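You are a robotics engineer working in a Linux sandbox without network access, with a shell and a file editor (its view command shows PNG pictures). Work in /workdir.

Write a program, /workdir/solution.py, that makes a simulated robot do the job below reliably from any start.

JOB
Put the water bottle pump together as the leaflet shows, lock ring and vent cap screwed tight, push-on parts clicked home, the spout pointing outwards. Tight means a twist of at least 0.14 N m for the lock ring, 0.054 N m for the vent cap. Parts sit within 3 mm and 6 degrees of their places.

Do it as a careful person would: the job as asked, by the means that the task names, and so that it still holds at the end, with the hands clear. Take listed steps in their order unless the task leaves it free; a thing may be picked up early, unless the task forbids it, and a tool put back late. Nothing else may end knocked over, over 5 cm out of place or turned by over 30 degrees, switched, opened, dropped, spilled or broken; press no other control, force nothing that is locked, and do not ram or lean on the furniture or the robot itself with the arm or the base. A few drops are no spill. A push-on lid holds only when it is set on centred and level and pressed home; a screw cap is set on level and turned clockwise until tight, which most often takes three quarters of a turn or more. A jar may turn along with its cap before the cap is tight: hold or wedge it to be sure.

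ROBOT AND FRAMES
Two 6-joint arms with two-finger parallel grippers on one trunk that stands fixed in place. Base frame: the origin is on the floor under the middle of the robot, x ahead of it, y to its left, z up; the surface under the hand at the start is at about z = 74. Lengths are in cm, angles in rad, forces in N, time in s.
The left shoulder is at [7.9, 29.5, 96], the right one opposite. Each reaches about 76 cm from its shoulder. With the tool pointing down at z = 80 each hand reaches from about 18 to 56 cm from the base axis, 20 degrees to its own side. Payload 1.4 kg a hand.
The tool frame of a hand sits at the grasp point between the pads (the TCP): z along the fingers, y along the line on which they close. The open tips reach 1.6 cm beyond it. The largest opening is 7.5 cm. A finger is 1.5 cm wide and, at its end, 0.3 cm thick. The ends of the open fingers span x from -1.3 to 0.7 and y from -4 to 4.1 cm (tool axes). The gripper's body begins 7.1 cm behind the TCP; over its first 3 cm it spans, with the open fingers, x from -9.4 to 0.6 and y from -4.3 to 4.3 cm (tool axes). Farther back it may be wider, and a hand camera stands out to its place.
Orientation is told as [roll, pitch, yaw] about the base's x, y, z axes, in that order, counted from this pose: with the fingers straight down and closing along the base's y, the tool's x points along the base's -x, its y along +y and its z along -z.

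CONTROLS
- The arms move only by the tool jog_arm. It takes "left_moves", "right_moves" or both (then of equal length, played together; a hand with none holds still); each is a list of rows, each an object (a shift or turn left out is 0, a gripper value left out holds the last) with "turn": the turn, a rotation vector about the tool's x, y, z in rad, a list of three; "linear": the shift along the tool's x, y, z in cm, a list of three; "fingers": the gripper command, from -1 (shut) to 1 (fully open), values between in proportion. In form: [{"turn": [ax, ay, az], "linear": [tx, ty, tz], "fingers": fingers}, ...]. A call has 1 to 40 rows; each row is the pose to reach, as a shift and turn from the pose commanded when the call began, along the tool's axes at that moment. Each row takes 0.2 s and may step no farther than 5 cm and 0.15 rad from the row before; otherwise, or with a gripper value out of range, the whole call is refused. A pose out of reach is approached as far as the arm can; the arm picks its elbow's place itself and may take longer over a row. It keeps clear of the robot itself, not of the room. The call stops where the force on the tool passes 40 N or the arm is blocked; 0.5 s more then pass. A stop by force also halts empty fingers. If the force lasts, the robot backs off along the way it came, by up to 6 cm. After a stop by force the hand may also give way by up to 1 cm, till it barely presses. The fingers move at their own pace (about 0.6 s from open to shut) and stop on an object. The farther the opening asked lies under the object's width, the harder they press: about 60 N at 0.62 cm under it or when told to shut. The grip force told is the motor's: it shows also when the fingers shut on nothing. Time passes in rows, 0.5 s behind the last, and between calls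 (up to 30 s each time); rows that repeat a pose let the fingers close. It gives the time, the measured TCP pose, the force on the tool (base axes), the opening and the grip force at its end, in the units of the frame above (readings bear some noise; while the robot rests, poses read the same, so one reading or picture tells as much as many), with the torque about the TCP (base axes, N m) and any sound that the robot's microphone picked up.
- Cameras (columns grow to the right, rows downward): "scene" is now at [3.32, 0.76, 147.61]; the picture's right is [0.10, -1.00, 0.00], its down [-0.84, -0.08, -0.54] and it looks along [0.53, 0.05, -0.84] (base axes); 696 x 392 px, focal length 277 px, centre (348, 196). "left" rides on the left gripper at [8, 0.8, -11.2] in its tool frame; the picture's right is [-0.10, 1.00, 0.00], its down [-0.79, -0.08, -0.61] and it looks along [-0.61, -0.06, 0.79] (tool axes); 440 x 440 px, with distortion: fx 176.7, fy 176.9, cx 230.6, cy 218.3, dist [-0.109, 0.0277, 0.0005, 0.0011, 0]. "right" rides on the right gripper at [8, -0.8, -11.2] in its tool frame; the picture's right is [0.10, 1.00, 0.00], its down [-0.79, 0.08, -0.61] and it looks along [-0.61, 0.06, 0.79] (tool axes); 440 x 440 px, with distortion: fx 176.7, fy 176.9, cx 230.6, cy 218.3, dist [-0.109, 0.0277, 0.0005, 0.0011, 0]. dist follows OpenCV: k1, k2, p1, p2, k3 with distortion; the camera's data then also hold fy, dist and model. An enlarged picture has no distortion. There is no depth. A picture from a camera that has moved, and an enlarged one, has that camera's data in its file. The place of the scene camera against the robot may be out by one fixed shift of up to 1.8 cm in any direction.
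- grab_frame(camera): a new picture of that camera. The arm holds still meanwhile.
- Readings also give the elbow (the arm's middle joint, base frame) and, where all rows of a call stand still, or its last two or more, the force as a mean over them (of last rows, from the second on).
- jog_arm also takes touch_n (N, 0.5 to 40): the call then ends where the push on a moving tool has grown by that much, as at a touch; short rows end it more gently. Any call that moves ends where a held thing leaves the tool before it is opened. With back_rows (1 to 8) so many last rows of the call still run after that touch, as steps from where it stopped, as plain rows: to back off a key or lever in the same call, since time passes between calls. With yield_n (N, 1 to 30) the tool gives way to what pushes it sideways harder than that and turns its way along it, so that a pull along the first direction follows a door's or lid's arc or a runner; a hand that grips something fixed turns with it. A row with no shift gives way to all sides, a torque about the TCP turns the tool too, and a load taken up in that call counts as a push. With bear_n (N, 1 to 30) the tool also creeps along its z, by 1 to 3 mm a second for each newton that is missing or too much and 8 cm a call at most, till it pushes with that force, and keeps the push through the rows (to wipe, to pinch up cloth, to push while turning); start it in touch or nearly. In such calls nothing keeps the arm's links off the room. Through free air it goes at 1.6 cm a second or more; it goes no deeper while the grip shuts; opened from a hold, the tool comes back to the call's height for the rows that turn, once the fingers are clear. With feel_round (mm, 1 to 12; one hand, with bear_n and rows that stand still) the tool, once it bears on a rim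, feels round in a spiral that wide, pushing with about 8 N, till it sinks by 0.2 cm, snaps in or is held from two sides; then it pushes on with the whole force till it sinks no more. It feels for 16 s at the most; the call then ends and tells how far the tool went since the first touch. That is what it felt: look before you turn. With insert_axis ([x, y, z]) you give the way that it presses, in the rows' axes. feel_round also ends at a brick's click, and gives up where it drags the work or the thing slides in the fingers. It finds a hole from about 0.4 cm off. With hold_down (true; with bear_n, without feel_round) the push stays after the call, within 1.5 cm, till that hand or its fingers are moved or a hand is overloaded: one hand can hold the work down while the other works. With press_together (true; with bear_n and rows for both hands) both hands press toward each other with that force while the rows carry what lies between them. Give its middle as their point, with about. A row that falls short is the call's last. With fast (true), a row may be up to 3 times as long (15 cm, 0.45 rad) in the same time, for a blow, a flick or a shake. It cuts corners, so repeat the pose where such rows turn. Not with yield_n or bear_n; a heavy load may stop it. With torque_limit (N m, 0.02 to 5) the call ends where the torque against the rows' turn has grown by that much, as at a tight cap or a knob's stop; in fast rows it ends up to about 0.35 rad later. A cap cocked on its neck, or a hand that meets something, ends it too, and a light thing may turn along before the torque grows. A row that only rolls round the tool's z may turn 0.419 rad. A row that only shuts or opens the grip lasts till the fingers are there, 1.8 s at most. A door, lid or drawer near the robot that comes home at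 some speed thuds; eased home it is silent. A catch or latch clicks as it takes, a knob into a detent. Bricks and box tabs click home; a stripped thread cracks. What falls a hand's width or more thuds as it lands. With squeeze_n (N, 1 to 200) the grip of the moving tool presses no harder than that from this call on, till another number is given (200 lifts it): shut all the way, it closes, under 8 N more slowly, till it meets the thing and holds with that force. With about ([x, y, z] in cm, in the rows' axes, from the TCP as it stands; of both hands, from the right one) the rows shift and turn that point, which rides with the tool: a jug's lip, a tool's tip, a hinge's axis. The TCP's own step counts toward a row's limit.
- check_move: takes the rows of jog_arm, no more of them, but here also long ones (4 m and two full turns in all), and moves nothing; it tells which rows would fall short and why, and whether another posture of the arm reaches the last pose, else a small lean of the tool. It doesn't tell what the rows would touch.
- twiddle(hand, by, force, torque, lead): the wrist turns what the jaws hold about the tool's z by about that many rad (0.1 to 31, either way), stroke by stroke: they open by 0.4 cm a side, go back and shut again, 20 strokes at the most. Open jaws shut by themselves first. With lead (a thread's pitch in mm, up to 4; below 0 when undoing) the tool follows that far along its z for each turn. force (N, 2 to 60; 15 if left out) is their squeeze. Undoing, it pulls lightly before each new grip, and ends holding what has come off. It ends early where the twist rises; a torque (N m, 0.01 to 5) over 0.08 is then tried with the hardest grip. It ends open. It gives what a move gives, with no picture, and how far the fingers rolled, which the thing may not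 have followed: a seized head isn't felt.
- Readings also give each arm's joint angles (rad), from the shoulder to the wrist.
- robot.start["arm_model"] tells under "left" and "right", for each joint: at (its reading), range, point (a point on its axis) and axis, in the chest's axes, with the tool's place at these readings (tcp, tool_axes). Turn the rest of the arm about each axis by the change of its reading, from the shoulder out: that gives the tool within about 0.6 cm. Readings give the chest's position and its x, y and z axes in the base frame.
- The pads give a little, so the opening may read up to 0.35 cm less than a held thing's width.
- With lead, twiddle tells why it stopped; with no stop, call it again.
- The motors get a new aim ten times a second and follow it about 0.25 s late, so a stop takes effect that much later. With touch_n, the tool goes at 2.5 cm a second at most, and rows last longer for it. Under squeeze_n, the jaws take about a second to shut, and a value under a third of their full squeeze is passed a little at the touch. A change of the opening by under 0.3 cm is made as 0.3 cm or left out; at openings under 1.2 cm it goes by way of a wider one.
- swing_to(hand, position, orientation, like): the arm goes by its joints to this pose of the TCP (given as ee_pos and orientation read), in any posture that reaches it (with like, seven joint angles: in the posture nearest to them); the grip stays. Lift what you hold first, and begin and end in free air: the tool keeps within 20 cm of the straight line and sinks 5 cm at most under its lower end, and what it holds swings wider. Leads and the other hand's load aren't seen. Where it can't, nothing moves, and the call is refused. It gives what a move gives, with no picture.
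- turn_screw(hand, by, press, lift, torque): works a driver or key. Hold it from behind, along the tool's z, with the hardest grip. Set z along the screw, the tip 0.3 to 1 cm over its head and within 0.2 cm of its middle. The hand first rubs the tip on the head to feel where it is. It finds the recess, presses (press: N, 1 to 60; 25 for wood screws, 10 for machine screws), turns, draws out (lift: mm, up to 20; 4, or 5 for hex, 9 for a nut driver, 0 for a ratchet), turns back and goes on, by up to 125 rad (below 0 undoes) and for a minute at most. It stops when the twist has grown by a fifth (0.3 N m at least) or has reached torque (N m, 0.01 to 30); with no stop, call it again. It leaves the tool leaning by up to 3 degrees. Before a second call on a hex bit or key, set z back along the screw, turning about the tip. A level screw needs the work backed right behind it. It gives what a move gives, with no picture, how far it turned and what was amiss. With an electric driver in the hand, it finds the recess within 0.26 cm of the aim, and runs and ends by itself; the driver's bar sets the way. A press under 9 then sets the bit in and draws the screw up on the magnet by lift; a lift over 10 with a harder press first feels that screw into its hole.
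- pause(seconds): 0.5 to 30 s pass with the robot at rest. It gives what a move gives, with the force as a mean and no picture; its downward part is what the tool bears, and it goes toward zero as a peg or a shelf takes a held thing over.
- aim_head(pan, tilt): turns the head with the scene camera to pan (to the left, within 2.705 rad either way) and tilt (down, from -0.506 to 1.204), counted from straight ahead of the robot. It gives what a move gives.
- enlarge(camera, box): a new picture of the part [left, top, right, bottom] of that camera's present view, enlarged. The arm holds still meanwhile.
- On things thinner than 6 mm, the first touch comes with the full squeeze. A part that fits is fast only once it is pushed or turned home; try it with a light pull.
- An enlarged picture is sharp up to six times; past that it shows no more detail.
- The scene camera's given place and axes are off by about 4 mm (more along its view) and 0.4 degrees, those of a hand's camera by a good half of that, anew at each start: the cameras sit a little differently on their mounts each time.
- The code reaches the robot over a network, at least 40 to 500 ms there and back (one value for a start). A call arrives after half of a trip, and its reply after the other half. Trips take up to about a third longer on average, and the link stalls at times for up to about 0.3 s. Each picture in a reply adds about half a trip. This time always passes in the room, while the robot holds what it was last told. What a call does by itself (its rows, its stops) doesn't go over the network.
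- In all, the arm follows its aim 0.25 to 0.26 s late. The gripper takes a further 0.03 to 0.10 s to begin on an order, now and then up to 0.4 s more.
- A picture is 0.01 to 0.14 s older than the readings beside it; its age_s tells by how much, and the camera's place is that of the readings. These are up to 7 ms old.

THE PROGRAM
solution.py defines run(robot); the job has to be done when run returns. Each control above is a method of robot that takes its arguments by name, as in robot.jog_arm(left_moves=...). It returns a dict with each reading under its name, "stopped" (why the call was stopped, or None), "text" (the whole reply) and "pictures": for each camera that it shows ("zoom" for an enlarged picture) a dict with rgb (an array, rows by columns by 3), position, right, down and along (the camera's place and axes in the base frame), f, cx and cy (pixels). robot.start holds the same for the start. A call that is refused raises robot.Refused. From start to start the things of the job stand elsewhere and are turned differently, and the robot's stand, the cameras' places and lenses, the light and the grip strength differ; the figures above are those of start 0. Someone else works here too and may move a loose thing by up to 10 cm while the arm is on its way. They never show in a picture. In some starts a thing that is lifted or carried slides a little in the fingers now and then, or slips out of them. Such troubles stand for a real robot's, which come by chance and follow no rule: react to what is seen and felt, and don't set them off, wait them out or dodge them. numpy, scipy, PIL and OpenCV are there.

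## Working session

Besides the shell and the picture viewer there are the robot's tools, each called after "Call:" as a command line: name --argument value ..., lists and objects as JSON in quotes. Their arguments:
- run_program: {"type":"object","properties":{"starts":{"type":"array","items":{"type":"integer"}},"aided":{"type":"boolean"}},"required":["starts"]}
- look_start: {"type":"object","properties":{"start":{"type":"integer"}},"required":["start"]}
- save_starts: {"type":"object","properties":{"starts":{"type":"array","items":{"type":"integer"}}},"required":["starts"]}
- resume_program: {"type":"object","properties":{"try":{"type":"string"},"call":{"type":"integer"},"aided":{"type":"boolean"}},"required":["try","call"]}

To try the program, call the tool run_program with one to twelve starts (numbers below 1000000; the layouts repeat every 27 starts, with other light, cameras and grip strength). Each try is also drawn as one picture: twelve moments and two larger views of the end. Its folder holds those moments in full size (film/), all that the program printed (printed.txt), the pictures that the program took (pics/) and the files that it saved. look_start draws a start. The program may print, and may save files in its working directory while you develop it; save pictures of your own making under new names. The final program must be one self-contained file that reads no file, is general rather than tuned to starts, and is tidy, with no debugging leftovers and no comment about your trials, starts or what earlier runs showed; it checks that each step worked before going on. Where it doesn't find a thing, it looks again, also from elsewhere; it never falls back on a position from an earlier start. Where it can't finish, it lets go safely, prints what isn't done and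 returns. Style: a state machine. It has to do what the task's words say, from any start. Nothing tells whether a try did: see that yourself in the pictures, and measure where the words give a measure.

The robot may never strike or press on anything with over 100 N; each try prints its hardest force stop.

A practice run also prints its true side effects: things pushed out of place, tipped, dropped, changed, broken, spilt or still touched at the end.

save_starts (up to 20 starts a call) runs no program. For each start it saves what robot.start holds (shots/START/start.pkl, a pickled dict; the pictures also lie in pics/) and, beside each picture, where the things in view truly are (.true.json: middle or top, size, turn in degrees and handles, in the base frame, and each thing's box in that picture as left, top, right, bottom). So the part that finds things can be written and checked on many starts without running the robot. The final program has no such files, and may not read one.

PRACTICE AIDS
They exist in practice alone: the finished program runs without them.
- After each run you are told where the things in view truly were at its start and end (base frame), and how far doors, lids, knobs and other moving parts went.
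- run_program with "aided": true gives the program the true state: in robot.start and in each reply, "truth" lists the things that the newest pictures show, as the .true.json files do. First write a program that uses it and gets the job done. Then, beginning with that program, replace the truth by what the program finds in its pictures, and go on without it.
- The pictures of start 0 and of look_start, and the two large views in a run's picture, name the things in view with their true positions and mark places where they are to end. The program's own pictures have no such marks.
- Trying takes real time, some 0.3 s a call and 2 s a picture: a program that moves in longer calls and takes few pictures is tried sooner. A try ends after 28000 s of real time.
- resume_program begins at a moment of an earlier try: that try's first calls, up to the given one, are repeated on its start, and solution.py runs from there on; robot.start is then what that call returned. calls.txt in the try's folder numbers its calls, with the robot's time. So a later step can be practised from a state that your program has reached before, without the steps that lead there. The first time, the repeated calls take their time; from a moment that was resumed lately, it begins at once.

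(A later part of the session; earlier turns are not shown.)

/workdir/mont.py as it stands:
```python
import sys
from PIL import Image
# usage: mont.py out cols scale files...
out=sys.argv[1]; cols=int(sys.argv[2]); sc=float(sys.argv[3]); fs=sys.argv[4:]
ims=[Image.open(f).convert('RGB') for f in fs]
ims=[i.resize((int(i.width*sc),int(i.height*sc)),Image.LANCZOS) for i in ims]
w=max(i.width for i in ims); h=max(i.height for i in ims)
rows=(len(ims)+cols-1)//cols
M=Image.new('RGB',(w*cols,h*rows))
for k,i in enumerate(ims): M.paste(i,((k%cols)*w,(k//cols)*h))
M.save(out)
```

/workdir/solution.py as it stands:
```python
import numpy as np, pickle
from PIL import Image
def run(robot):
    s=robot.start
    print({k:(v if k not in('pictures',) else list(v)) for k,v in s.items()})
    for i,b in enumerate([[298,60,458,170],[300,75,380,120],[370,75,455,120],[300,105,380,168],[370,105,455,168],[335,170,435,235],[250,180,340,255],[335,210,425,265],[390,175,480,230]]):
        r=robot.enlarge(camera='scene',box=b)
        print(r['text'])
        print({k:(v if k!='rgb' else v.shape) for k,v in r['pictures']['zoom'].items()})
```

View /workdir/tmp/a.png

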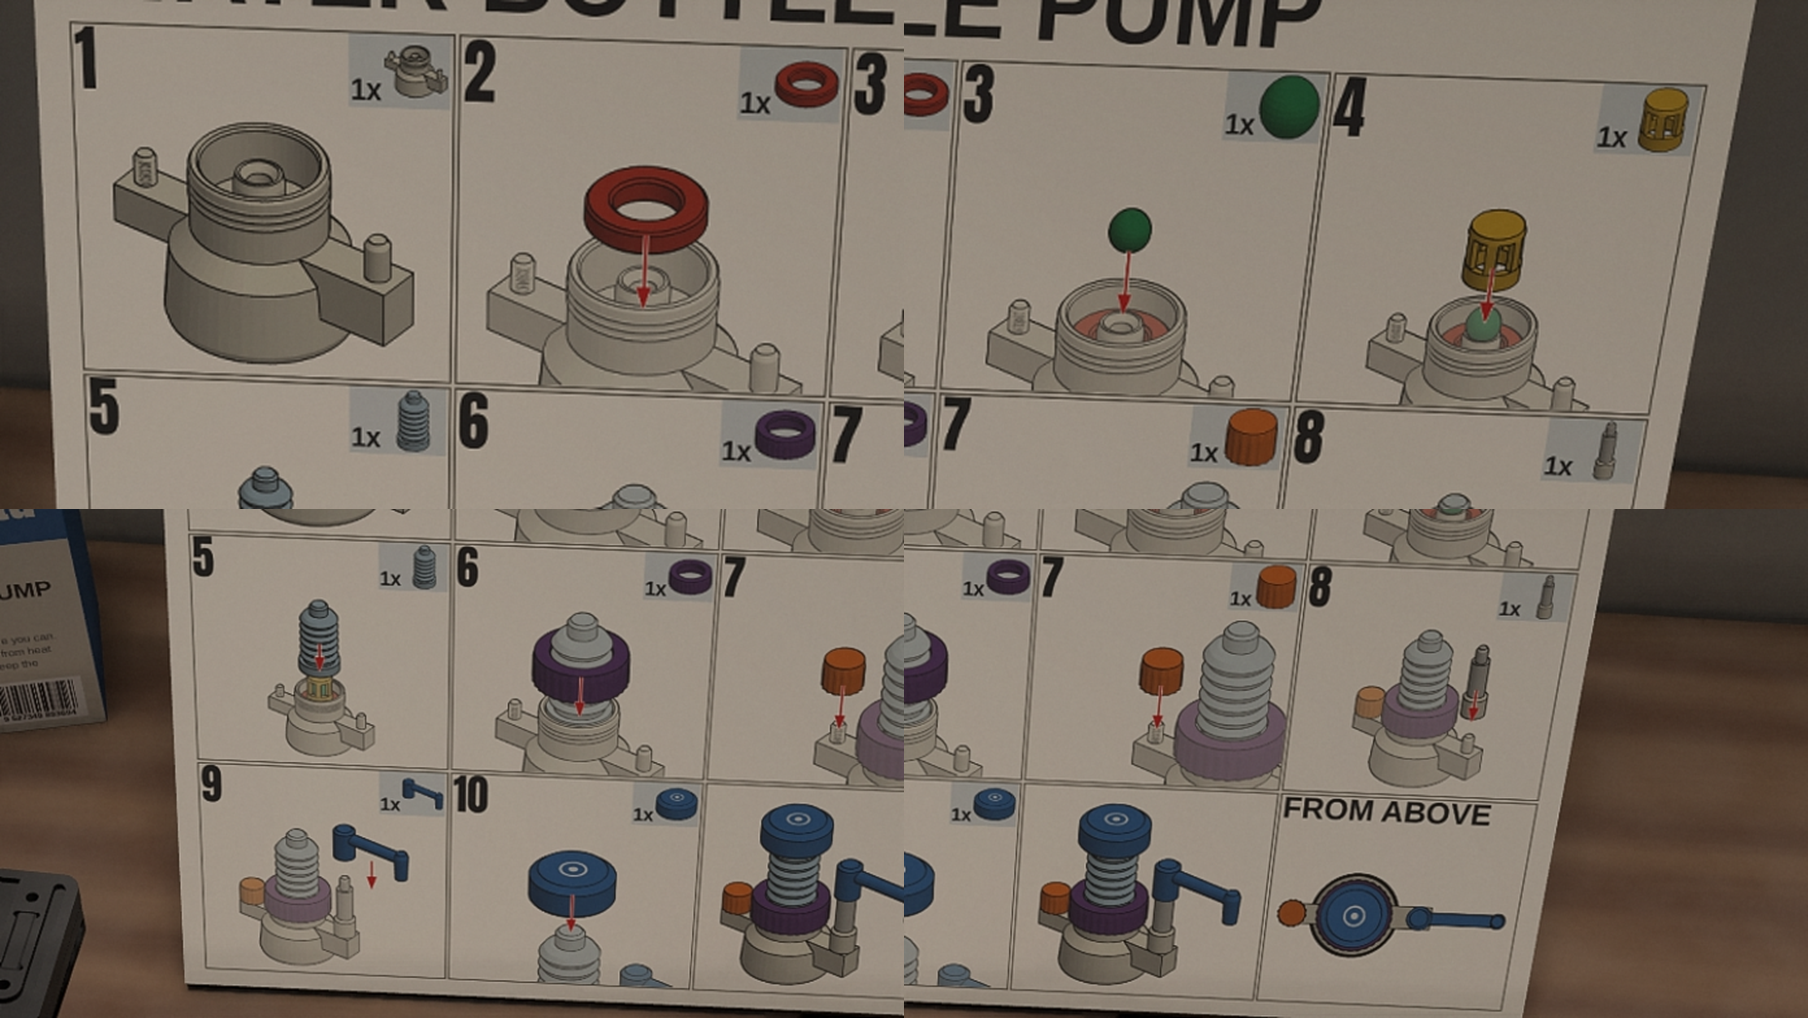

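View /workdir/tmp/b.png

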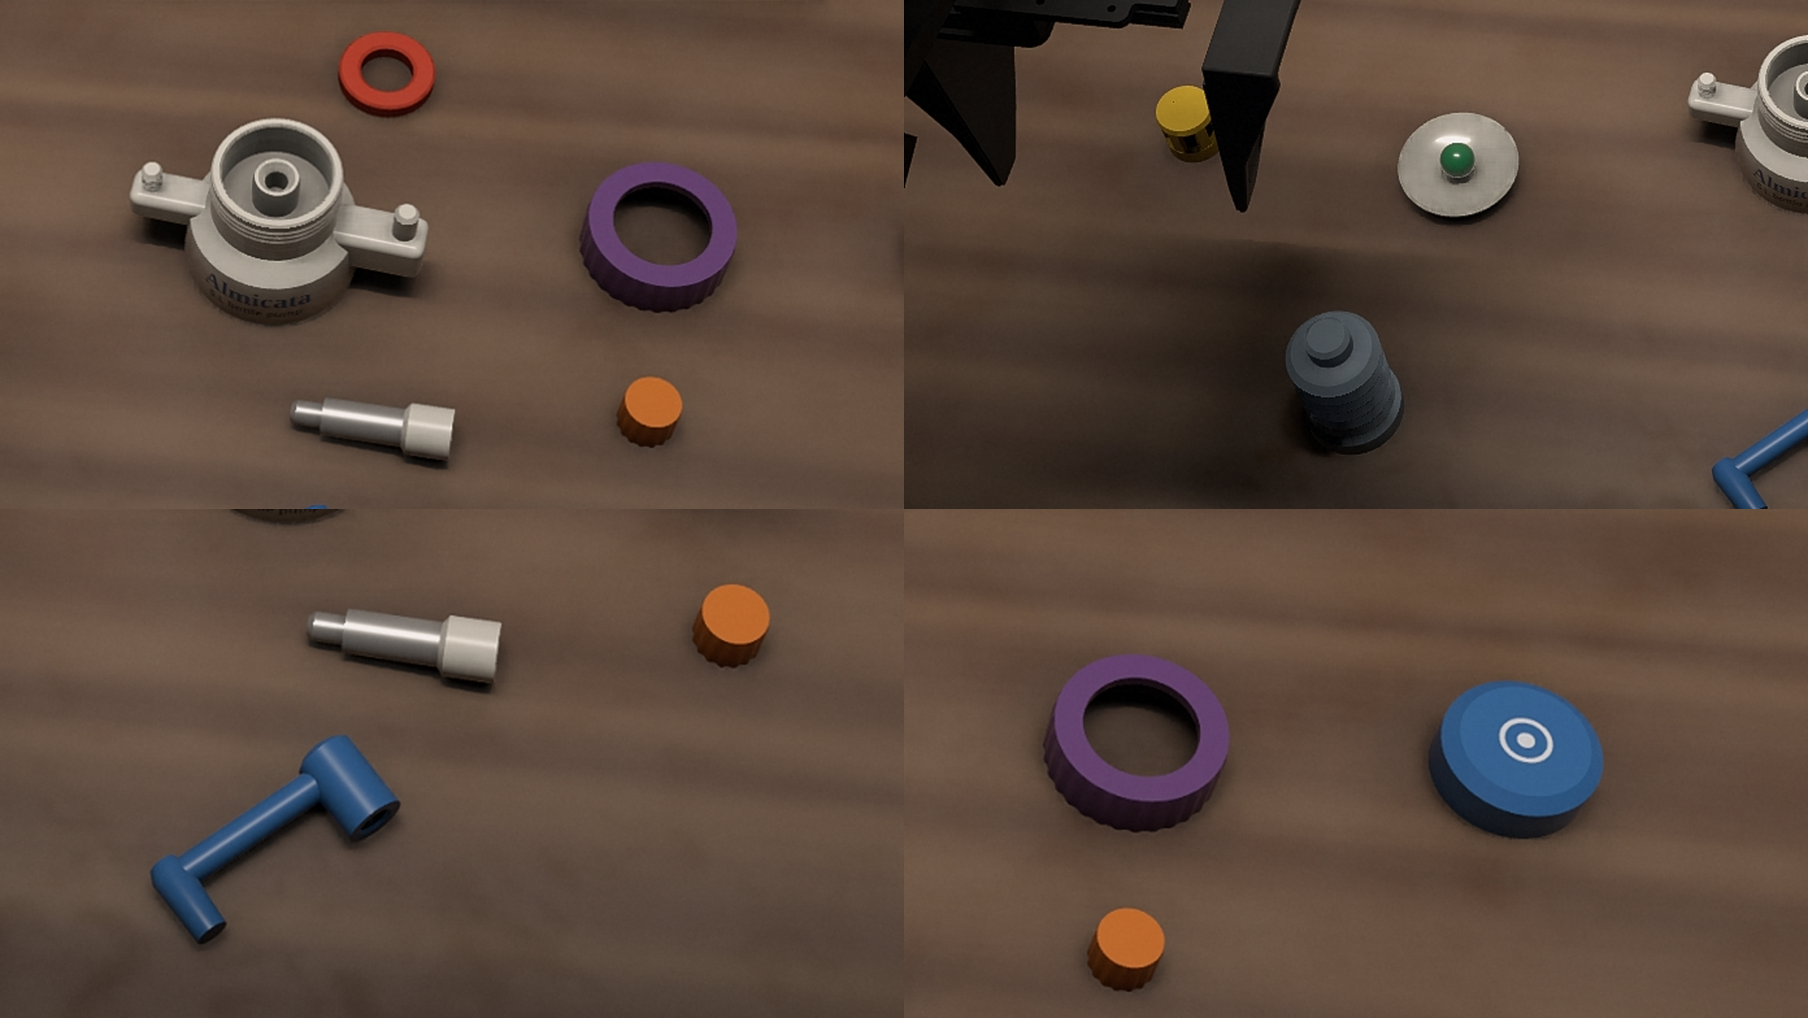

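```bash
cd /workdir; python3 - <<'EOF'
import json,pickle
names=['pump body','seal ring','valve ball','valve cage','bellows','lock ring','vent cap','riser pipe','spout','press top']
for s in range(20):
    d={}
    for c in ['scene','left','right']:
        for t in json.load(open(f'shots/{s}/pics/000_{c}.true.json'))['things']: d[t['name']]=t
    st=pickle.load(open(f'shots/{s}/start.pkl','rb'))
    print(s, st['left_ee_pos'], st['right_ee_pos'], st['chest position'], st['head pan, tilt'], st['pictures']['scene']['position'])
    print('   ',' | '.join(f"{n.split()[-1]} {d[n]['centre'][0]:.0f},{d[n]['centre'][1]:.0f},{d[n]['centre'][2]:.1f} y{d[n]['yaw']:.0f} t{d[n]['tilt']}" if n in d else n+' NONE' for n in names))
    print('     other:',[(k,v['centre'][:2]) for k,v in d.items() if k not in names])
EOF
python3 mont.py tmp/a.png 3 0.9 shots/{1,2,3,4,5,6,7,8,9}/pics/000_scene.png
```

```text
0 [32.7, 22.73, 97.3] [28.02, -43.33, 96.93] [0.02, 0.02, 95.99] [0.096, 1.005] [  3.32   0.76 147.61]
    body 49,1,76.9 y-98 t0 | ring 58,-3,74.4 y-31 t0 | ball 46,17,75.2 y-120 t0 | cage 47,30,75.3 y165 t0 | bellows 35,20,77.6 y105 t0 | ring 50,-13,74.9 y114 t0 | cap 43,-13,74.8 y132 t0 | pipe 41,-3,74.8 y158 t94 | spout 34,1,74.8 y129 t90 | top 51,-26,75.0 y-49 t0
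     other: [('new lamp disc', [37.0, -50.0]), ('small dish', [46.4, 17.2]), ('frosted lens', [47.0, -47.0]), ('spot lamp base', [44.0, -65.0]), ('reflector', [55.0, -53.0]), ('burnt lamp disc', [33.0, -75.0])]
1 [26.15, 46.16, 101.46] [30.03, -15.02, 97.41] [0.01, -0.01, 96.0] [0.058, 1.016] [  3.28   0.45 147.53]
    body 45,-16,76.9 y131 t0 | ring 65,40,74.4 y133 t0 | ball 43,20,75.2 y-92 t0 | cage 37,13,75.3 y-28 t0 | bellows 42,28,77.6 y-28 t0 | ring 60,15,74.9 y115 t0 | cap 57,-8,74.8 y135 t0 | pipe 41,-4,74.8 y-178 t94 | spout 45,7,74.8 y-85 t90 | top 52,4,75.0 y115 t0
     other: [('new lamp disc', [42.0, -45.0]), ('small dish', [43.4, 19.9]), ('frosted lens', [52.0, -42.0])]
2 [30.11, 25.63, 97.35] [29.0, -41.62, 100.37] [-0.02, -0.0, 96.01] [0.37, 0.984] [  2.98   2.94 147.78]
    body 59,-0,76.9 y102 t0 | ring 55,12,74.4 y-98 t0 | ball 54,23,75.2 y-122 t0 | cage 51,32,75.3 y-119 t0 | bellows 47,15,77.6 y107 t0 | ring 64,14,74.9 y25 t0 | cap 50,-2,74.8 y-100 t0 | pipe 58,-20,74.8 y-77 t94 | spout 37,16,74.8 y-124 t90 | top 40,-17,75.0 y116 t0
     other: [('new lamp disc', [42.0, -45.0]), ('small dish', [54.3, 23.1]), ('frosted lens', [52.0, -42.0]), ('spot lamp base', [49.0, -60.0]), ('burnt lamp disc', [38.0, -70.0]), ('reflector', [60.0, -48.0])]
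3 [27.58, 44.07, 101.63] [30.38, -13.72, 97.45] [0.0, 0.01, 96.0] [0.105, 1.038] [  3.06   0.8  147.36]
    body 57,-12,76.9 y-100 t0 | ring 57,23,74.4 y-174 t0 | ball 52,9,75.2 y-110 t0 | cage 41,26,75.3 y-157 t0 | bellows 47,-3,77.6 y-46 t0 | ring 40,15,74.9 y31 t0 | cap 51,-23,74.8 y163 t0 | pipe 60,-22,74.8 y-171 t94 | spout 38,-19,74.8 y53 t90 | top 66,8,75.0 y9 t0
     other: [('small dish', [52.2, 9.3])]
4 [26.08, 46.19, 99.71] [25.28, -9.67, 101.57] [-0.0, -0.01, 96.01] [0.202, 1.023] [  3.08   1.57 147.49]
    body 49,1,76.9 y-107 t0 | ring 38,16,74.4 y26 t0 | ball 49,23,75.2 y-87 t0 | cage 56,14,75.3 y126 t0 | bellows 46,35,77.6 y109 t0 | ring 61,23,74.9 y-9 t0 | cap 51,-24,74.8 y116 t0 | pipe 37,4,74.8 y-163 t94 | spout 42,-14,74.8 y122 t90 | top 46,14,75.0 y-167 t0
     other: [('small dish', [48.7, 23.0])]
5 [25.36, 47.45, 97.03] [31.89, -9.59, 97.89] [-0.01, -0.0, 96.01] [0.201, 1.049] [  2.86   1.51 147.28]
    body 42,-12,76.9 y174 t0 | ring 52,26,74.4 y-65 t0 | valve ball NONE | cage 34,13,75.3 y100 t0 | bellows 48,18,77.6 y103 t0 | ring 68,31,74.9 y-38 t0 | cap 56,17,74.8 y77 t0 | pipe 47,0,74.8 y-112 t94 | spout 40,6,74.8 y74 t90 | top 53,-11,75.0 y-1 t0
     other: [('small dish', [57.1, 7.7]), ('new lamp disc', [42.0, -45.0]), ('frosted lens', [52.0, -42.0])]
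6 [36.86, 20.47, 97.45] [26.98, -44.74, 97.11] [0.0, 0.0, 95.99] [0.255, 0.97] [  3.37   2.08 147.9 ]
    body 53,-12,76.9 y-3 t0 | ring 65,22,74.4 y-108 t0 | ball 54,13,75.2 y-92 t0 | cage 53,36,75.3 y79 t0 | bellows 63,-8,77.6 y6 t0 | ring 62,-0,74.9 y-101 t0 | cap 37,15,74.8 y117 t0 | pipe 65,13,74.8 y-88 t94 | spout 40,-23,74.8 y-146 t90 | top 40,-0,75.0 y161 t0
     other: [('new lamp disc', [42.0, -50.0]), ('small dish', [54.1, 13.1]), ('frosted lens', [52.0, -47.0]), ('spot lamp base', [49.0, -65.0]), ('burnt lamp disc', [38.0, -75.0]), ('reflector', [60.0, -53.0])]
7 [26.88, 44.82, 97.13] [25.44, -47.42, 97.07] [0.01, 0.0, 96.0] [-0.436, 1.201] [  1.1   -2.66 146.22]
    body 39,2,76.9 y-96 t0 | ring 58,17,74.4 y57 t0 | ball 54,9,75.2 y-117 t0 | cage 65,5,75.3 y35 t0 | bellows 48,-13,77.6 y12 t0 | ring 60,-0,74.9 y-48 t0 | cap 53,-22,74.8 y-82 t0 | pipe 35,-29,74.8 y-114 t94 | spout 25,-12,74.8 y-43 t90 | top 36,-11,75.0 y50 t0
     other: [('reflector', [15.6, -48.1]), ('frosted lens', [14.1, -38.2]), ('leaflet', [21.8, -71.3]), ('spot lamp base', [-0.7, -48.8]), ('louvre', [-1.4, -66.5]), ('back door', [32.9, 85.4])]
8 [34.04, 37.52, 97.38] [30.8, -37.61, 99.1] [0.01, 0.0, 96.01] [0.524, 1.201] [  0.85   3.14 146.23]
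    body 40,27,76.9 y-71 t0 | ring 22,4,74.4 y143 t0 | ball 32,13,75.2 y-128 t0 | cage 24,20,75.3 y-167 t0 | bellows 50,3,77.6 y66 t0 | ring 50,-7,74.9 y-119 t0 | cap 31,4,74.8 y175 t0 | pipe 20,12,74.8 y-170 t94 | spout 39,-5,74.8 y108 t90 | top 26,-7,75.0 y171 t0
     other: [('frosted lens', [37.0, -42.0]), ('new lamp disc', [27.0, -45.0]), ('reflector', [45.0, -48.0]), ('spot lamp base', [34.0, -60.0]), ('small dish', [32.0, 12.8]), ('pump carton', [70.0, 38.0])]
9 [26.55, 5.26, 97.67] [29.7, -14.82, 97.41] [0.01, -0.0, 96.02] [0.054, 1.052] [  2.98   0.41 147.25]
    body 51,-17,76.9 y178 t0 | ring 36,-7,74.4 y-153 t0 | ball 31,2,75.2 y-74 t0 | cage 60,13,75.3 y158 t0 | bellows 49,-3,77.6 y-86 t0 | ring 47,18,74.9 y-165 t0 | cap 38,10,74.8 y50 t0 | pipe 52,4,74.8 y-98 t94 | spout 48,-27,74.8 y73 t90 | top 34,-22,75.0 y21 t0
     other: [('small dish', [30.7, 1.5]), ('new lamp disc', [37.0, -50.0]), ('frosted lens', [47.0, -47.0])]
10 [26.05, 7.43, 97.62] [25.45, -10.2, 102.08] [0.01, -0.01, 96.02] [0.257, 1.101] [  2.34   1.82 146.9 ]
    body 34,-13,76.9 y-22 t0 | ring 46,27,74.4 y-65 t0 | ball 47,14,75.2 y-57 t0 | cage 61,6,75.3 y-142 t0 | bellows 36,29,77.6 y-20 t0 | ring 44,-1,74.9 y-113 t0 | cap 28,2,74.8 y110 t0 | pipe 55,-1,74.8 y23 t94 | spout 33,-3,74.8 y1 t90 | top 54,-18,75.0 y115 t0
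     other: [('small dish', [47.0, 14.4])]
11 [29.77, 15.81, 97.44] [26.7, -6.8, 99.63] [-0.0, -0.01, 96.0] [0.241, 1.117] [  2.23   1.69 146.78]
    body 35,-19,76.9 y-2 t0 | ring 34,-1,74.4 y-80 t0 | ball 43,18,75.2 y-104 t0 | cage 46,33,75.3 y-126 t0 | bellows 27,23,77.6 y-164 t0 | ring 47,-2,74.9 y-177 t0 | cap 35,12,74.8 y-118 t0 | pipe 27,2,74.8 y31 t94 | spout 25,14,74.8 y76 t90 | top 43,7,75.0 y42 t0
     other: [('small dish', [43.4, 17.7]), ('leaflet', [65.3, -3.1])]
12 [30.19, 15.26, 97.45] [29.39, -15.69, 97.41] [0.01, -0.01, 96.01] [-0.145, 1.012] [  3.22  -1.14 147.56]
    body 37,-15,76.9 y-75 t0 | ring 57,0,74.4 y-11 t0 | ball 51,13,75.2 y-86 t0 | cage 59,13,75.3 y100 t0 | bellows 50,-10,77.6 y-171 t0 | ring 46,24,74.9 y-33 t0 | cap 50,2,74.8 y-27 t0 | pipe 54,-32,74.8 y-108 t94 | spout 65,-7,74.8 y-121 t90 | top 59,-17,75.0 y104 t0
     other: [('small dish', [50.7, 13.4])]
13 [27.65, 43.78, 97.18] [32.71, -22.19, 97.42] [-0.01, -0.02, 96.0] [-0.527, 0.956] [  2.61  -4.18 148.01]
    body 36,5,76.9 y26 t0 | ring 76,4,74.4 y-150 t0 | ball 51,4,75.2 y-138 t0 | cage 58,-13,75.3 y-39 t0 | bellows 65,-3,77.6 y-64 t0 | ring 42,-10,74.9 y-63 t0 | cap 52,-4,74.8 y30 t0 | pipe 26,-20,74.8 y-127 t94 | spout 44,-26,74.8 y-43 t90 | top 52,-19,75.0 y-6 t0
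     other: [('leaflet', [64.7, -31.0]), ('reflector', [15.6, -48.1]), ('small dish', [50.7, 3.5]), ('back door', [32.9, 85.4])]
14 [25.94, 46.38, 97.16] [30.37, -13.27, 97.49] [0.02, 0.02, 96.0] [0.222, 1.012] [  3.11   1.75 147.56]
    body 53,6,76.9 y2 t0 | ring 40,41,74.4 y90 t0 | ball 50,16,75.2 y-97 t0 | cage 35,4,75.3 y-173 t0 | bellows 61,25,77.6 y180 t0 | ring 39,12,74.9 y85 t0 | cap 54,-19,74.8 y155 t0 | pipe 50,24,74.8 y-167 t94 | spout 39,-10,74.8 y-171 t90 | top 54,-3,75.0 y117 t0
     other: [('new lamp disc', [37.0, -40.0]), ('frosted lens', [47.0, -37.0]), ('small dish', [49.6, 16.5]), ('reflector', [55.0, -43.0])]
15 [30.15, 14.48, 101.3] [29.93, -14.69, 97.5] [0.0, 0.01, 96.0] [0.059, 1.021] [  3.23   0.46 147.49]
    body 53,1,76.9 y-14 t0 | ring 44,-18,74.4 y-130 t0 | ball 41,2,75.2 y-95 t0 | cage 56,20,75.3 y-128 t0 | bellows 60,14,77.6 y-150 t0 | ring 40,17,74.9 y149 t0 | cap 39,-9,74.8 y117 t0 | pipe 63,-16,74.8 y-161 t94 | spout 48,-26,74.8 y179 t90 | top 66,-5,75.0 y-162 t0
     other: [('small dish', [40.7, 2.5]), ('new lamp disc', [42.0, -50.0]), ('frosted lens', [52.0, -47.0])]
16 [28.87, 41.6, 97.33] [33.03, -21.72, 97.42] [0.01, 0.0, 96.0] [-0.166, 1.201] [  1.6   -1.04 146.23]
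    body 54,-15,76.9 y-4 t0 | ring 39,6,74.4 y-142 t0 | ball 48,6,75.2 y-120 t0 | cage 33,1,75.3 y96 t0 | bellows 55,18,77.6 y-163 t0 | ring 42,-8,74.9 y-27 t0 | cap 33,-12,74.8 y6 t0 | pipe 43,-35,74.8 y131 t94 | spout 41,-20,74.8 y70 t90 | top 59,-28,75.0 y-83 t0
     other: [('small dish', [48.2, 5.5]), ('frosted lens', [47.0, -52.0]), ('new lamp disc', [37.0, -55.0])]
17 [34.58, 20.03, 97.39] [28.8, -41.45, 97.19] [0.0, 0.02, 95.99] [0.318, 1.121] [  2.05   2.19 146.75]
    body 47,30,76.9 y-71 t0 | ring 30,32,74.4 y-178 t0 | ball 36,16,75.2 y-98 t0 | cage 61,-7,75.3 y156 t0 | bellows 48,14,77.6 y60 t0 | ring 56,5,74.9 y-135 t0 | cap 48,0,74.8 y27 t0 | pipe 38,3,74.8 y95 t94 | spout 33,-14,74.8 y154 t90 | top 55,-24,75.0 y-102 t0
     other: [('small dish', [35.8, 15.9]), ('new lamp disc', [37.0, -45.0]), ('frosted lens', [47.0, -42.0]), ('spot lamp base', [44.0, -60.0]), ('reflector', [55.0, -48.0]), ('burnt lamp disc', [33.0, -70.0])]
18 [30.71, 12.92, 97.53] [30.46, -13.36, 97.48] [0.01, 0.01, 96.01] [0.094, 1.026] [  3.17   0.74 147.45]
    body 55,6,76.9 y-102 t0 | ring 48,27,74.4 y-36 t0 | ball 40,13,75.2 y-91 t0 | cage 65,3,75.3 y-27 t0 | bellows 51,-13,77.6 y50 t0 | ring 60,-10,74.9 y98 t0 | cap 35,-13,74.8 y-80 t0 | pipe 51,-6,74.8 y-112 t94 | spout 38,-19,74.8 y-6 t90 | top 43,-4,75.0 y97 t0
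     other: [('small dish', [39.7, 12.7]), ('new lamp disc', [42.0, -45.0]), ('frosted lens', [52.0, -42.0])]
19 [30.64, 12.9, 97.44] [30.21, -13.6, 97.55] [0.01, 0.0, 95.99] [-0.082, 0.927] [  3.94  -0.69 148.27]
    body 52,0,76.9 y-79 t0 | ring 31,1,74.4 y-43 t0 | ball 42,18,75.2 y-88 t0 | cage 42,6,75.3 y180 t0 | bellows 38,28,77.6 y145 t0 | ring 52,40,74.9 y-78 t0 | cap 42,-21,74.8 y8 t0 | pipe 42,-6,74.8 y-147 t94 | spout 58,-16,74.8 y142 t90 | top 54,15,75.0 y57 t0
     other: [('small dish', [41.6, 18.0]), ('new lamp disc', [37.0, -45.0]), ('frosted lens', [47.0, -42.0])]
```

View /workdir/tmp/a.png

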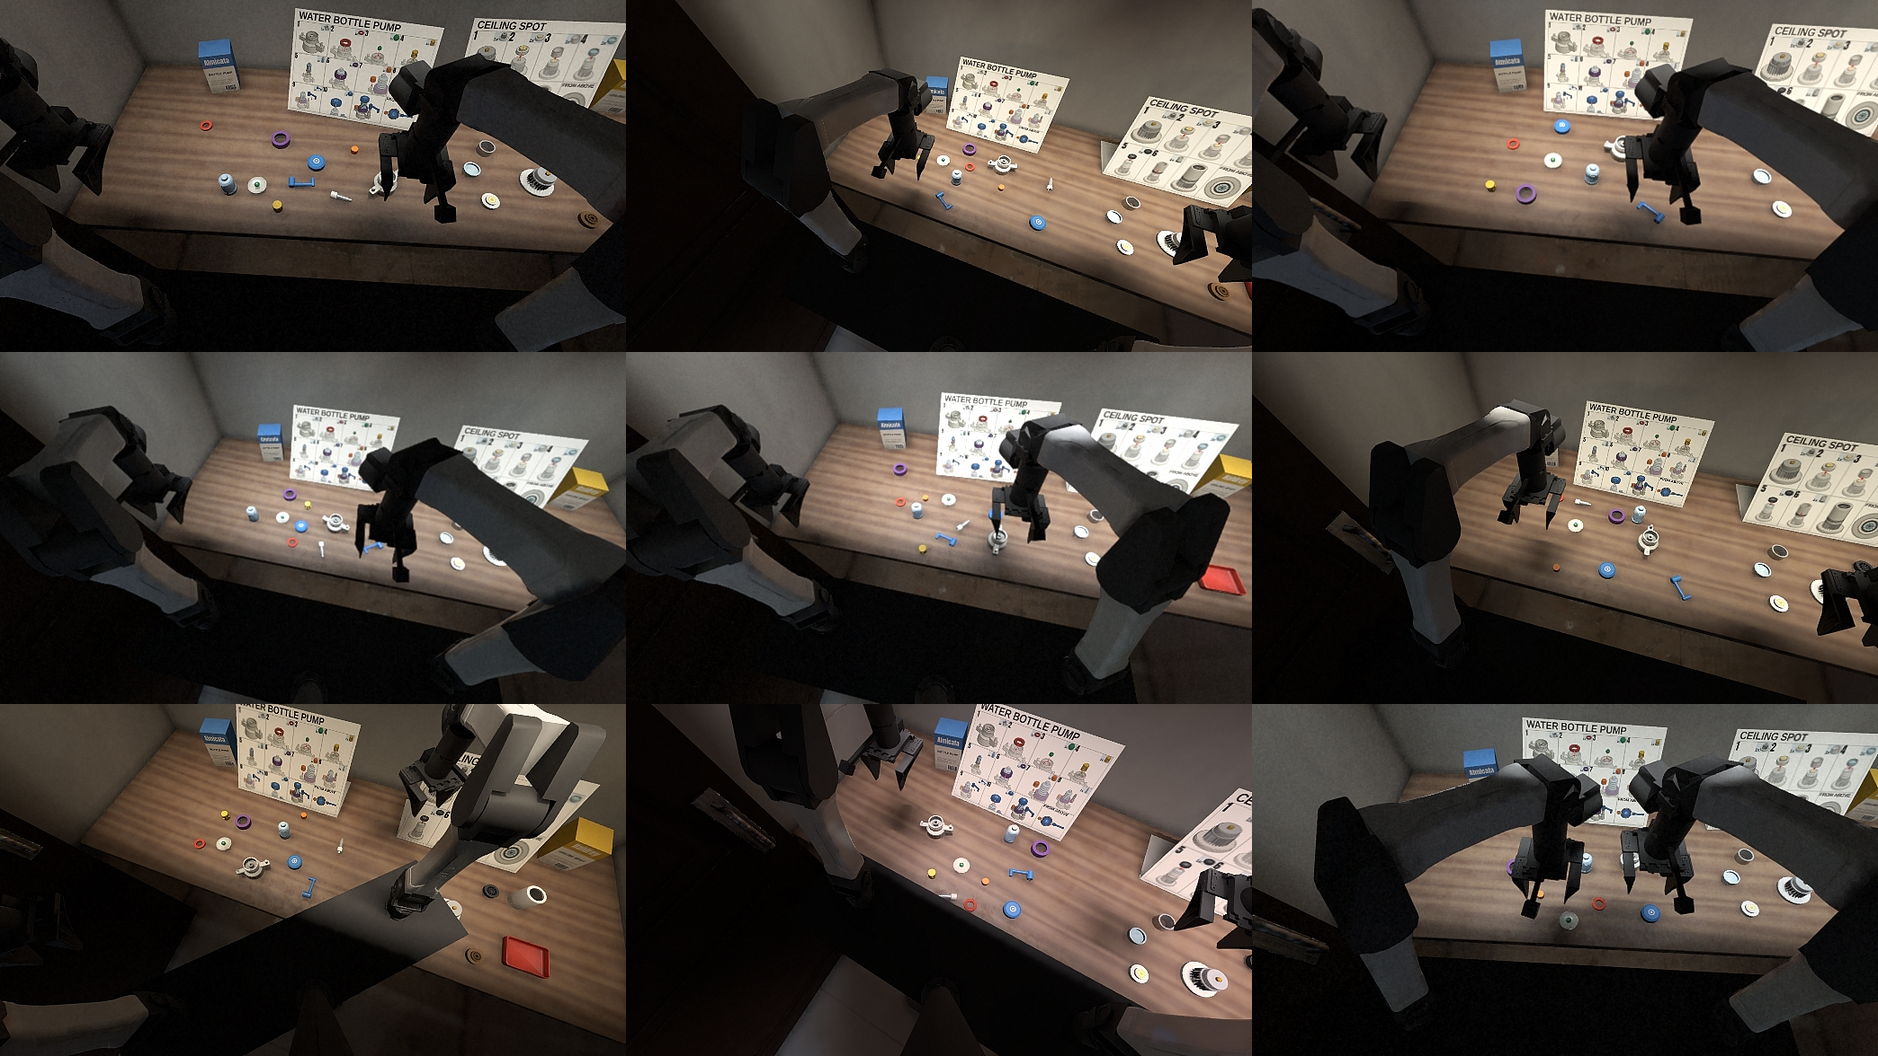

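```bash
cd /workdir; cat > base0.py <<'EOF'
import numpy as np, pickle, time
from scipy.spatial.transform import Rotation as Rot
R0=np.diag([-1.,1.,-1.])
def rv(v): return Rot.from_rotvec(np.array(v,float)).as_matrix()
def logR(R): return Rot.from_matrix(R).as_rotvec()
def rpy(o): return Rot.from_euler('xyz',o).as_matrix()@R0
class Bot:
    def __init__(s,robot):
        s.r=robot; s.last=robot.start; s.log=[]
        s.cmd={h:s.pose(h) for h in('left','right')}
    def pose(s,h): return np.array(s.last[h+'_ee_pos']),rpy(s.last[h+'_orientation'])
    def call(s,name,**k):
        r=getattr(s.r,name)(**k)
        if 'left_ee_pos' in r: s.last=r
        s.log.append((name,k,{a:b for a,b in r.items() if a!='pictures'},{a:(b[0].copy(),b[1].copy()) for a,b in s.cmd.items()}))
        return r
    def go(s,h,p,R,f=None,step=3.,hold=0,**k):
        p=np.array(p,float)
        p0,Ra=s.cmd[h]; d=Ra.T@(p-p0); w=logR(Ra.T@R)
        n=max(1,int(np.ceil(max(np.linalg.norm(d)/step,np.linalg.norm(w)/0.13))))
        rows=[dict(linear=list(d*(i+1)/n),turn=list(w*(i+1)/n)) for i in range(n)]
        rows+= [dict(rows[-1]) for _ in range(hold)]
        if f is not None:
            for q in rows: q['fingers']=f
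        s.cmd[h]=(p,R)
        r=s.call('jog_arm',**{h+'_moves':rows},**k)
        pm,Rm=s.pose(h)
        print(h,'t',r['time_s'],'err',np.round(pm-p,2),np.round(np.degrees(logR(Rm@R.T)),2),'F',r[h+'_ft_force'],r[h+'_ft_torque'],r['stopped'],list(r.get('pictures',{})))
        return r
EOF
cat base0.py > solution.py; cat >> solution.py <<'EOF'
def px(pic,P):
    d=np.array(P)-pic['position']; z=d@pic['along']
    return np.array([pic['cx']+pic['f']*(d@pic['right'])/z,pic['cy']+pic['f']*(d@pic['down'])/z])
def run(robot):
    b=Bot(robot); t0=time.time()
    r=b.go('left',[40,10,100],R0); print(r['text'])
    sc=robot.start['pictures']['scene']
    def zs(P,w=75):
        c=px(sc,P); b.call('enlarge',camera='scene',box=[int(c[0]-w),int(c[1]-w*.563),int(c[0]+w),int(c[1]+w*.563)])
    for o in ([0,0,0],[0,0,-1.57],[0,-0.9,-1.57],[0,-1.5,-1.57]):
        b.go('left',[40,5,100],rpy(o)); p,R=b.pose('left'); zs(p-R[:,2]*5,90)
        print(b.last['left_joint angles'])
    b.go('left',[40,5,100],rpy([0,0,-1.57]))
    b.go('left',[45,1.4,90],R0)
    p=np.array([45,1.4,90.])
    for d in ([0,0,0],[.1,0,0],[.2,0,0],[.3,0,0],[.5,0,0],[.4,0,0],[.3,0,0],[0,0,0],[0,.1,0],[0,.2,0],[0,.4,0],[0,.2,0],[0,0,0],[0,0,.1],[0,0,.2],[0,0,.4],[0,0,.8],[0,0,.6],[0,0,.4],[0,0,0]):
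        b.go('left',p+d,R0); print('    ',d,b.last['left_ee_pos'],b.last['left_joint angles'])
    print('real',time.time()-t0)
    r=b.call('grab_frame',camera='left'); print(r['text'], r.keys())
    r=b.call('enlarge',camera='left',box=[150,130,310,290]); print(r['text'],r['pictures']['zoom'].keys())
    b.go('left',[49,1.4,85],R0)
    r=b.call('grab_frame',camera='left')
    r=b.call('enlarge',camera='left',box=[150,130,310,290])
    b.go('left',[49,1.4,85],R0,f=-1,hold=3); print(b.last['text'])
    r=b.call('grab_frame',camera='left')
    r=b.call('enlarge',camera='left',box=[150,130,310,290])
    print('real',time.time()-t0)
    pickle.dump(b.log,open('log.pkl','wb'))
    import os; print(os.getcwd(),os.cpu_count())
EOF
```

```text
(no output)
```

Call:
run_program --starts '[0]'

```text
start 0: the program ran to its end; ended at 35 s after 39 calls; force stops 0; side effects: none; picture: runs/003_start0/film.png
truly, at the start (base frame, cm): pump body middle [49.0, 1.4, 76.9], turned -98.0 degrees; seal ring middle [57.8, -2.6, 74.4], turned -31.0 degrees; valve ball middle [46.4, 17.2, 75.2], turned -120.0 degrees; bellows middle [34.6, 19.7, 77.6], turned 105.0 degrees; valve cage middle [47.1, 29.6, 75.3], turned 165.0 degrees; lock ring middle [50.5, -13.4, 74.9], turned 114.0 degrees; vent cap middle [42.8, -12.9, 74.8], turned 132.0 degrees; riser pipe middle [41.4, -2.6, 74.8], turned 158.0 degrees; spout middle [34.4, 1.0, 74.8], turned 129.0 degrees; press top middle [51.0, -25.9, 75.0], turned -49.0 degrees; new lamp disc middle [37.0, -50.0, 74.9], turned -90.0 degrees; small dish middle [46.4, 17.2, 74.5], turned -120.0 degrees; frosted lens middle [47.0, -47.0, 74.8], turned -90.0 degrees; spot lamp base middle [44.0, -65.0, 76.9], turned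 -90.0 degrees; reflector middle [55.0, -53.0, 75.2], turned -90.0 degrees; burnt lamp disc middle [33.0, -75.0, 74.9], turned -90.0 degrees
truly, at the end (base frame, cm): pump body middle [49.0, 1.4, 76.9], turned -98.0 degrees; seal ring middle [57.8, -2.6, 74.4], turned -31.0 degrees; valve ball middle [46.4, 17.2, 75.2], turned -120.0 degrees; bellows middle [34.6, 19.7, 77.6], turned 105.0 degrees; valve cage middle [47.1, 29.6, 75.3], turned 165.0 degrees; lock ring middle [50.5, -13.4, 74.9], turned 114.0 degrees; vent cap middle [42.8, -12.9, 74.8], turned 132.0 degrees; riser pipe middle [41.4, -2.6, 74.8], turned 158.0 degrees; spout middle [34.4, 1.0, 74.8], turned 129.0 degrees; press top middle [51.0, -25.9, 75.0], turned -49.0 degrees; small dish middle [46.4, 17.2, 74.5], turned -120.0 degrees; new lamp disc middle [37.0, -50.0, 74.9], turned -90.0 degrees; leaflet middle [72.5, 0.3, 87.3], turned -88.0 degrees; frosted lens middle [47.0, -47.0, 74.8], turned -90.0 degrees; spot lamp base middle [44.0, -65.0, 76.9], turned -90.0 degrees; reflector middle [55.0, -53.0, 75.2], turned -90.0 degrees
3, 1.356, 1.56, 0.487]
left t 27.4 err [-2.02  5.63 -0.98] [-0.22  0.8  -1.03] F [-3.5, 1.5, -2.0] [-0.06, 0.08, -0.07] None []
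     [0, 0, 0.2] [42.98, 7.03, 89.22] [0.504, 0.881, 0.0, 0.913, 1.356, 1.56, 0.487]
left t 28.2 err [-1.94  5.5  -1.02] [-0.4   0.4  -1.03] F [-7.7, 3.9, -3.0] [-0.1, 0.04, -0.06] None []
     [0, 0, 0.4] [43.06, 6.9, 89.38] [0.506, 0.881, 0.0, 0.908, 1.358, 1.56, 0.489]
left t 28.9 err [-1.61  5.38 -1.01] [-0.81 -0.39 -0.92] F [-8.9, 4.6, -3.7] [-0.14, -0.11, -0.07] None []
     [0, 0, 0.8] [43.39, 6.78, 89.79] [0.506, 0.878, 0.0, 0.894, 1.358, 1.56, 0.489]
left t 29.7 err [-1.43  5.26 -0.63] [-1.09 -0.79 -0.92] F [-6.6, 4.1, -2.1] [-0.14, -0.01, -0.09] None []
     [0, 0, 0.6] [43.57, 6.66, 89.97] [0.506, 0.88, 0.0, 0.883, 1.358, 1.56, 0.489]
left t 30.4 err [-1.37  5.22 -0.41] [-1.1  -0.97 -0.93] F [2.4, -1.7, 0.9] [-0.08, 0.05, -0.11] None []
     [0, 0, 0.4] [43.63, 6.62, 89.99] [0.506, 0.881, 0.0, 0.88, 1.356, 1.562, 0.489]
left t 31.2 err [-1.44  5.26 -0.19] [-0.98 -0.68 -0.92] F [6.4, -2.9, 2.9] [-0.02, 0.09, -0.08] None []
     [0, 0, 0] [43.56, 6.66, 89.81] [0.506, 0.881, 0.0, 0.885, 1.356, 1.562, 0.489]
real 10.449581861495972
taken dict_keys(['stopped', 'text', 'taken', 'pictures'])
2.62 times; it has an f, cx and cy of its own dict_keys(['position', 'right', 'down', 'along', 'f', 'cx', 'cy', 'age_s', 'rgb'])
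left t 32.5 err [-1.44  5.01 -0.38] [-1.42 -1.73  0.49] F [-13.4, 6.1, -2.0] [-0.14, -0.05, 0.1] None []
left t 34.5 err [-1.37  5.   -0.04] [-1.48 -1.78  0.38] F [-12.4, 4.4, -2.0] [-0.12, -0.08, 0.1] None []
time_s: 34.5
left_ee_pos: [47.63, 6.4, 84.96]
left_orientation: [-0.026, -0.031, 0.007]
left_ft_force: [-12.4, 4.4, -2.0]
left_mean force: [-10.81, 4.89, -1.29]
left_ft_torque: [-0.12, -0.08, 0.1]
left_width: 0.0
left_grip_force: 45.5
left_joint angles: [0.471, 1.101, 0.0, 0.665, 1.335, 1.562, 0.478]
left_elbow: [28.81, 18.41, 107.99]
right_ee_pos: [28.01, -43.33, 96.93]
right_orientation: [-0.007, 0.026, -0.014]
right_ft_force: [0.8, 0.0, 0.4]
right_mean force: [-0.05, 0.04, -0.16]
right_ft_torque: [-0.02, -0.03, -0.04]
right_width: 7.49
right_grip_force: 0.0
right_joint angles: [-0.461, 0.112, 0.0, 1.756, 1.295, 1.588, -0.445]
right_elbow: [10.42, -32.21, 122.21]
left joints allow a turn about the tool's z of: [2.618, -1.571]
chest position: [0.02, 0.02, 95.99]
chest axes: [[1.0, 0.0, 0.0], [0.0, 1.0, 0.0], [0.0, 0.0, 1.0]]
head pan, tilt: [0.096, 1.005]
real 13.299280881881714
/workdir/runs/003_start0 2
```

```bash
cd /workdir; cut -c1-170 runs/003_start0/printed.txt | head -75; ls runs/003_start0/pics runs; cd runs/003_start0/pics; python3 /workdir/mont.py /workdir/tmp/a.png 2 1.2 00[1234]_zoom.png
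```

```text
left t 1.6 err [-0.73  2.07 -0.34] [-1.23 -3.26 -0.95] F [-10.0, 5.6, -6.0] [-0.09, -0.25, -0.09] None []
time_s: 1.6
left_ee_pos: [39.27, 12.07, 99.66]
left_orientation: [-0.021, -0.057, -0.016]
left_ft_force: [-10.0, 5.6, -6.0]
left_ft_torque: [-0.09, -0.25, -0.09]
left_width: 7.49
left_grip_force: 0.1
left_joint angles: [0.447, 0.541, 0.0, 1.058, 1.482, 1.576, 0.431]
left_elbow: [20.1, 23.2, 118.6]
left hand out of reach, approached as far as the arm can: row 5 (row 5: joint 4 at its end (1 is at the shoulder); short by 2.7 cm and 0.0 rad)
right_ee_pos: [28.01, -43.34, 96.93]
right_orientation: [-0.007, 0.026, -0.014]
right_ft_force: [-0.2, -0.3, 0.0]
right_ft_torque: [0.01, 0.01, 0.0]
right_width: 7.49
right_grip_force: 0.1
right_joint angles: [-0.461, 0.112, 0.0, 1.756, 1.295, 1.588, -0.445]
right_elbow: [10.42, -32.21, 122.21]
left joints allow a turn about the tool's z of: [2.618, -1.571]
chest position: [0.02, 0.02, 95.99]
chest axes: [[1.0, 0.0, 0.0], [0.0, 1.0, 0.0], [0.0, 0.0, 1.0]]
head pan, tilt: [0.096, 1.005]
left t 2.3 err [-0.66  5.37 -0.49] [-1.63 -3.83 -0.97] F [-6.1, 3.8, -4.2] [-0.1, -0.26, -0.09] None []
[0.483, 0.569, 0.0, 1.021, 1.48, 1.574, 0.466]
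left t 5.8 err [-1.09  5.37 -1.71] [0.17 0.   1.43] F [9.8, -6.8, 3.3] [0.01, 0.01, 0.07] None []
[0.63, 0.559, 0.0, 1.098, 1.489, 1.574, -0.915]
left t 8.0 err [-1.63  5.76 -1.66] [1.9  1.83 0.81] F [7.7, -0.6, 2.2] [0.12, 0.15, 0.11] None []
[0.281, 0.178, 0.0, 1.731, 0.929, 0.747, -1.126]
left t 9.7 err [-1.63  5.54 -2.68] [2.11 2.57 1.12] F [6.5, 1.1, -0.9] [0.1, 0.1, 0.04] None []
[0.105, 0.143, 0.0, 2.243, -0.087, 0.164, -0.675]
left t 12.7 err [-1.35  4.86 -0.67] [-3.51 -1.45 -1.27] F [-7.6, 6.0, -4.4] [-0.15, -0.06, -0.08] None []
left t 15.9 err [-2.43  5.75  0.2 ] [-0.39  0.52 -2.52] F [-10.6, 6.4, -2.3] [0.0, 0.17, -0.08] None []
left t 16.6 err [-2.4   5.63  0.19] [-0.4   0.41 -1.26] F [-10.4, 5.9, -1.9] [-0.02, 0.19, -0.03] None []
     [0, 0, 0] [42.6, 7.03, 90.19] [0.51, 0.853, 0.0, 0.923, 1.367, 1.56, 0.487]
left t 17.4 err [-2.36  5.55  0.13] [-0.46  0.29 -1.32] F [-11.2, 5.8, -2.5] [-0.01, 0.11, -0.07] None []
     [0.1, 0, 0] [42.74, 6.95, 90.13] [0.508, 0.859, 0.0, 0.916, 1.367, 1.56, 0.487]
left t 18.2 err [-2.22  5.45  0.14] [-0.69 -0.05 -1.2 ] F [-12.6, 6.2, -2.5] [-0.05, 0.1, -0.07] None []
     [0.2, 0, 0] [42.98, 6.85, 90.14] [0.508, 0.864, 0.0, 0.904, 1.365, 1.56, 0.487]
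left t 18.9 err [-2.13  5.34  0.19] [-0.92 -0.39 -1.21] F [-12.4, 6.1, -2.8] [-0.02, 0.09, -0.08] None []
     [0.3, 0, 0] [43.17, 6.74, 90.19] [0.508, 0.869, 0.0, 0.895, 1.365, 1.56, 0.487]
left t 19.7 err [-1.94  5.31  0.16] [-1.1  -0.91 -1.1 ] F [-12.9, 5.7, -2.4] [-0.07, 0.06, -0.04] None []
     [0.5, 0, 0] [43.56, 6.71, 90.16] [0.504, 0.878, 0.0, 0.878, 1.363, 1.56, 0.487]
left t 20.6 err [-1.79  5.29  0.18] [-1.1  -0.91 -1.1 ] F [-8.5, 2.9, -1.0] [-0.08, 0.05, -0.07] None []
     [0.4, 0, 0] [43.61, 6.69, 90.18] [0.504, 0.88, 0.0, 0.874, 1.365, 1.56, 0.487]
left t 21.3 err [-1.66  5.25  0.19] [-1.21 -1.02 -1.1 ] F [-2.6, 0.6, 2.0] [-0.01, 0.11, -0.07] None []
     [0.3, 0, 0] [43.64, 6.65, 90.19] [0.504, 0.88, 0.0, 0.873, 1.363, 1.56, 0.487]
left t 22.1 err [-1.9   5.52 -0.49] [-0.4   0.46 -1.09] F [6.4, -3.1, 2.6] [0.0, 0.12, -0.09] None []
     [0, 0, 0] [43.1, 6.92, 89.51] [0.506, 0.883, 0.0, 0.899, 1.363, 1.56, 0.487]
left t 22.8 err [-1.86  5.41 -0.6 ] [-0.4   0.4  -0.97] F [8.0, -4.0, 2.0] [0.01, 0.16, -0.05] None []
     [0, 0.1, 0] [43.14, 6.91, 89.4] [0.506, 0.883, 0.0, 0.902, 1.358, 1.56, 0.487]
left t 23.6 err [-1.87  5.33 -0.64] [-0.4   0.4  -0.97] F [4.8, -4.0, 1.0] [-0.03, 0.13, -0.07] None []
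     [0, 0.2, 0] [43.13, 6.93, 89.36] [0.504, 0.883, 0.0, 0.904, 1.356, 1.56, 0.487]
left t 24.4 err [-1.94  5.22 -0.76] [-0.28  0.58 -0.97] F [7.3, -5.4, 2.3] [0.03, 0.17, -0.06] None []
     [0, 0.4, 0] [43.06, 7.02, 89.24] [0.504, 0.883, 0.0, 0.909, 1.358, 1.56, 0.487]
left t 25.1 err [-1.95  5.43 -0.79] [-0.28  0.69 -0.97] F [5.4, -3.6, 2.5] [-0.04, 0.13, -0.06] None []
     [0, 0.2, 0] [43.05, 7.03, 89.21] [0.504, 0.883, 0.0, 0.909, 1.356, 1.56, 0.487]
left t 25.9 err [-1.99  5.6  -0.79] [-0.28  0.69 -0.97] F [0.2, 0.2, 0.0] [-0.06, 0.1, -0.06] None []
     [0, 0, 0] [43.01, 7.0, 89.21] [0.504, 0.883, 0.0, 0.913, 1.356, 1.56, 0.487]
left t 26.6 err [-2.    5.62 -0.89] [-0.17  0.69 -0.97] F [-2.6, 1.4, -1.8] [-0.03, 0.08, -0.1] None []
     [0, 0, 0.1] [43.0, 7.02, 89.21] [0.504, 0.881, 0.0, 0.913, 1.356, 1.56, 0.487]
left t 27.4 err [-2.02  5.63 -0.98] [-0.22  0.8  -1.03] F [-3.5, 1.5, -2.0] [-0.06, 0.08, -0.07] None []
     [0, 0, 0.2] [42.98, 7.03, 89.22] [0.504, 0.881, 0.0, 0.913, 1.356, 1.56, 0.487]
left t 28.2 err [-1.94  5.5  -1.02] [-0.4   0.4  -1.03] F [-7.7, 3.9, -3.0] [-0.1, 0.04, -0.06] None []
     [0, 0, 0.4] [43.06, 6.9, 89.38] [0.506, 0.881, 0.0, 0.908, 1.358, 1.56, 0.489]
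left t 28.9 err [-1.61  5.38 -1.01] [-0.81 -0.39 -0.92] F [-8.9, 4.6, -3.7] [-0.14, -0.11, -0.07] None []
     [0, 0, 0.8] [43.39, 6.78, 89.79] [0.506, 0.878, 0.0, 0.894, 1.358, 1.56, 0.489]
left t 29.7 err [-1.43  5.26 -0.63] [-1.09 -0.79 -0.92] F [-6.6, 4.1, -2.1] [-0.14, -0.01, -0.09] None []
     [0, 0, 0.6] [43.57, 6.66, 89.97] [0.506, 0.88, 0.0, 0.883, 1.358, 1.56, 0.489]
left t 30.4 err [-1.37  5.22 -0.41] [-1.1  -0.97 -0.93] F [2.4, -1.7, 0.9] [-0.08, 0.05, -0.11] None []
     [0, 0, 0.4] [43.63, 6.62, 89.99] [0.506, 0.881, 0.0, 0.88, 1.356, 1.562, 0.489]
left t 31.2 err [-1.44  5.26 -0.19] [-0.98 -0.68 -0.92] F [6.4, -2.9, 2.9] [-0.02, 0.09, -0.08] None []
     [0, 0, 0] [43.56, 6.66, 89.81] [0.506, 0.881, 0.0, 0.885, 1.356, 1.562, 0.489]
real 10.449581861495972
taken dict_keys(['stopped', 'text', 'taken', 'pictures'])
runs:
001_start0
003_start0

runs/003_start0/pics:
000_left.json
000_left.png
000_right.json
000_right.png
000_scene.json
000_scene.png
003_zoom.json
003_zoom.png
006_zoom.json
006_zoom.png
008_zoom.json
008_zoom.png
010_zoom.json
010_zoom.png
037_left.json
037_left.png
038_zoom.json
038_zoom.png
040_left.json
040_left.png
041_zoom.json
041_zoom.png
044_left.json
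044_left.png
045_zoom.json
045_zoom.png
```

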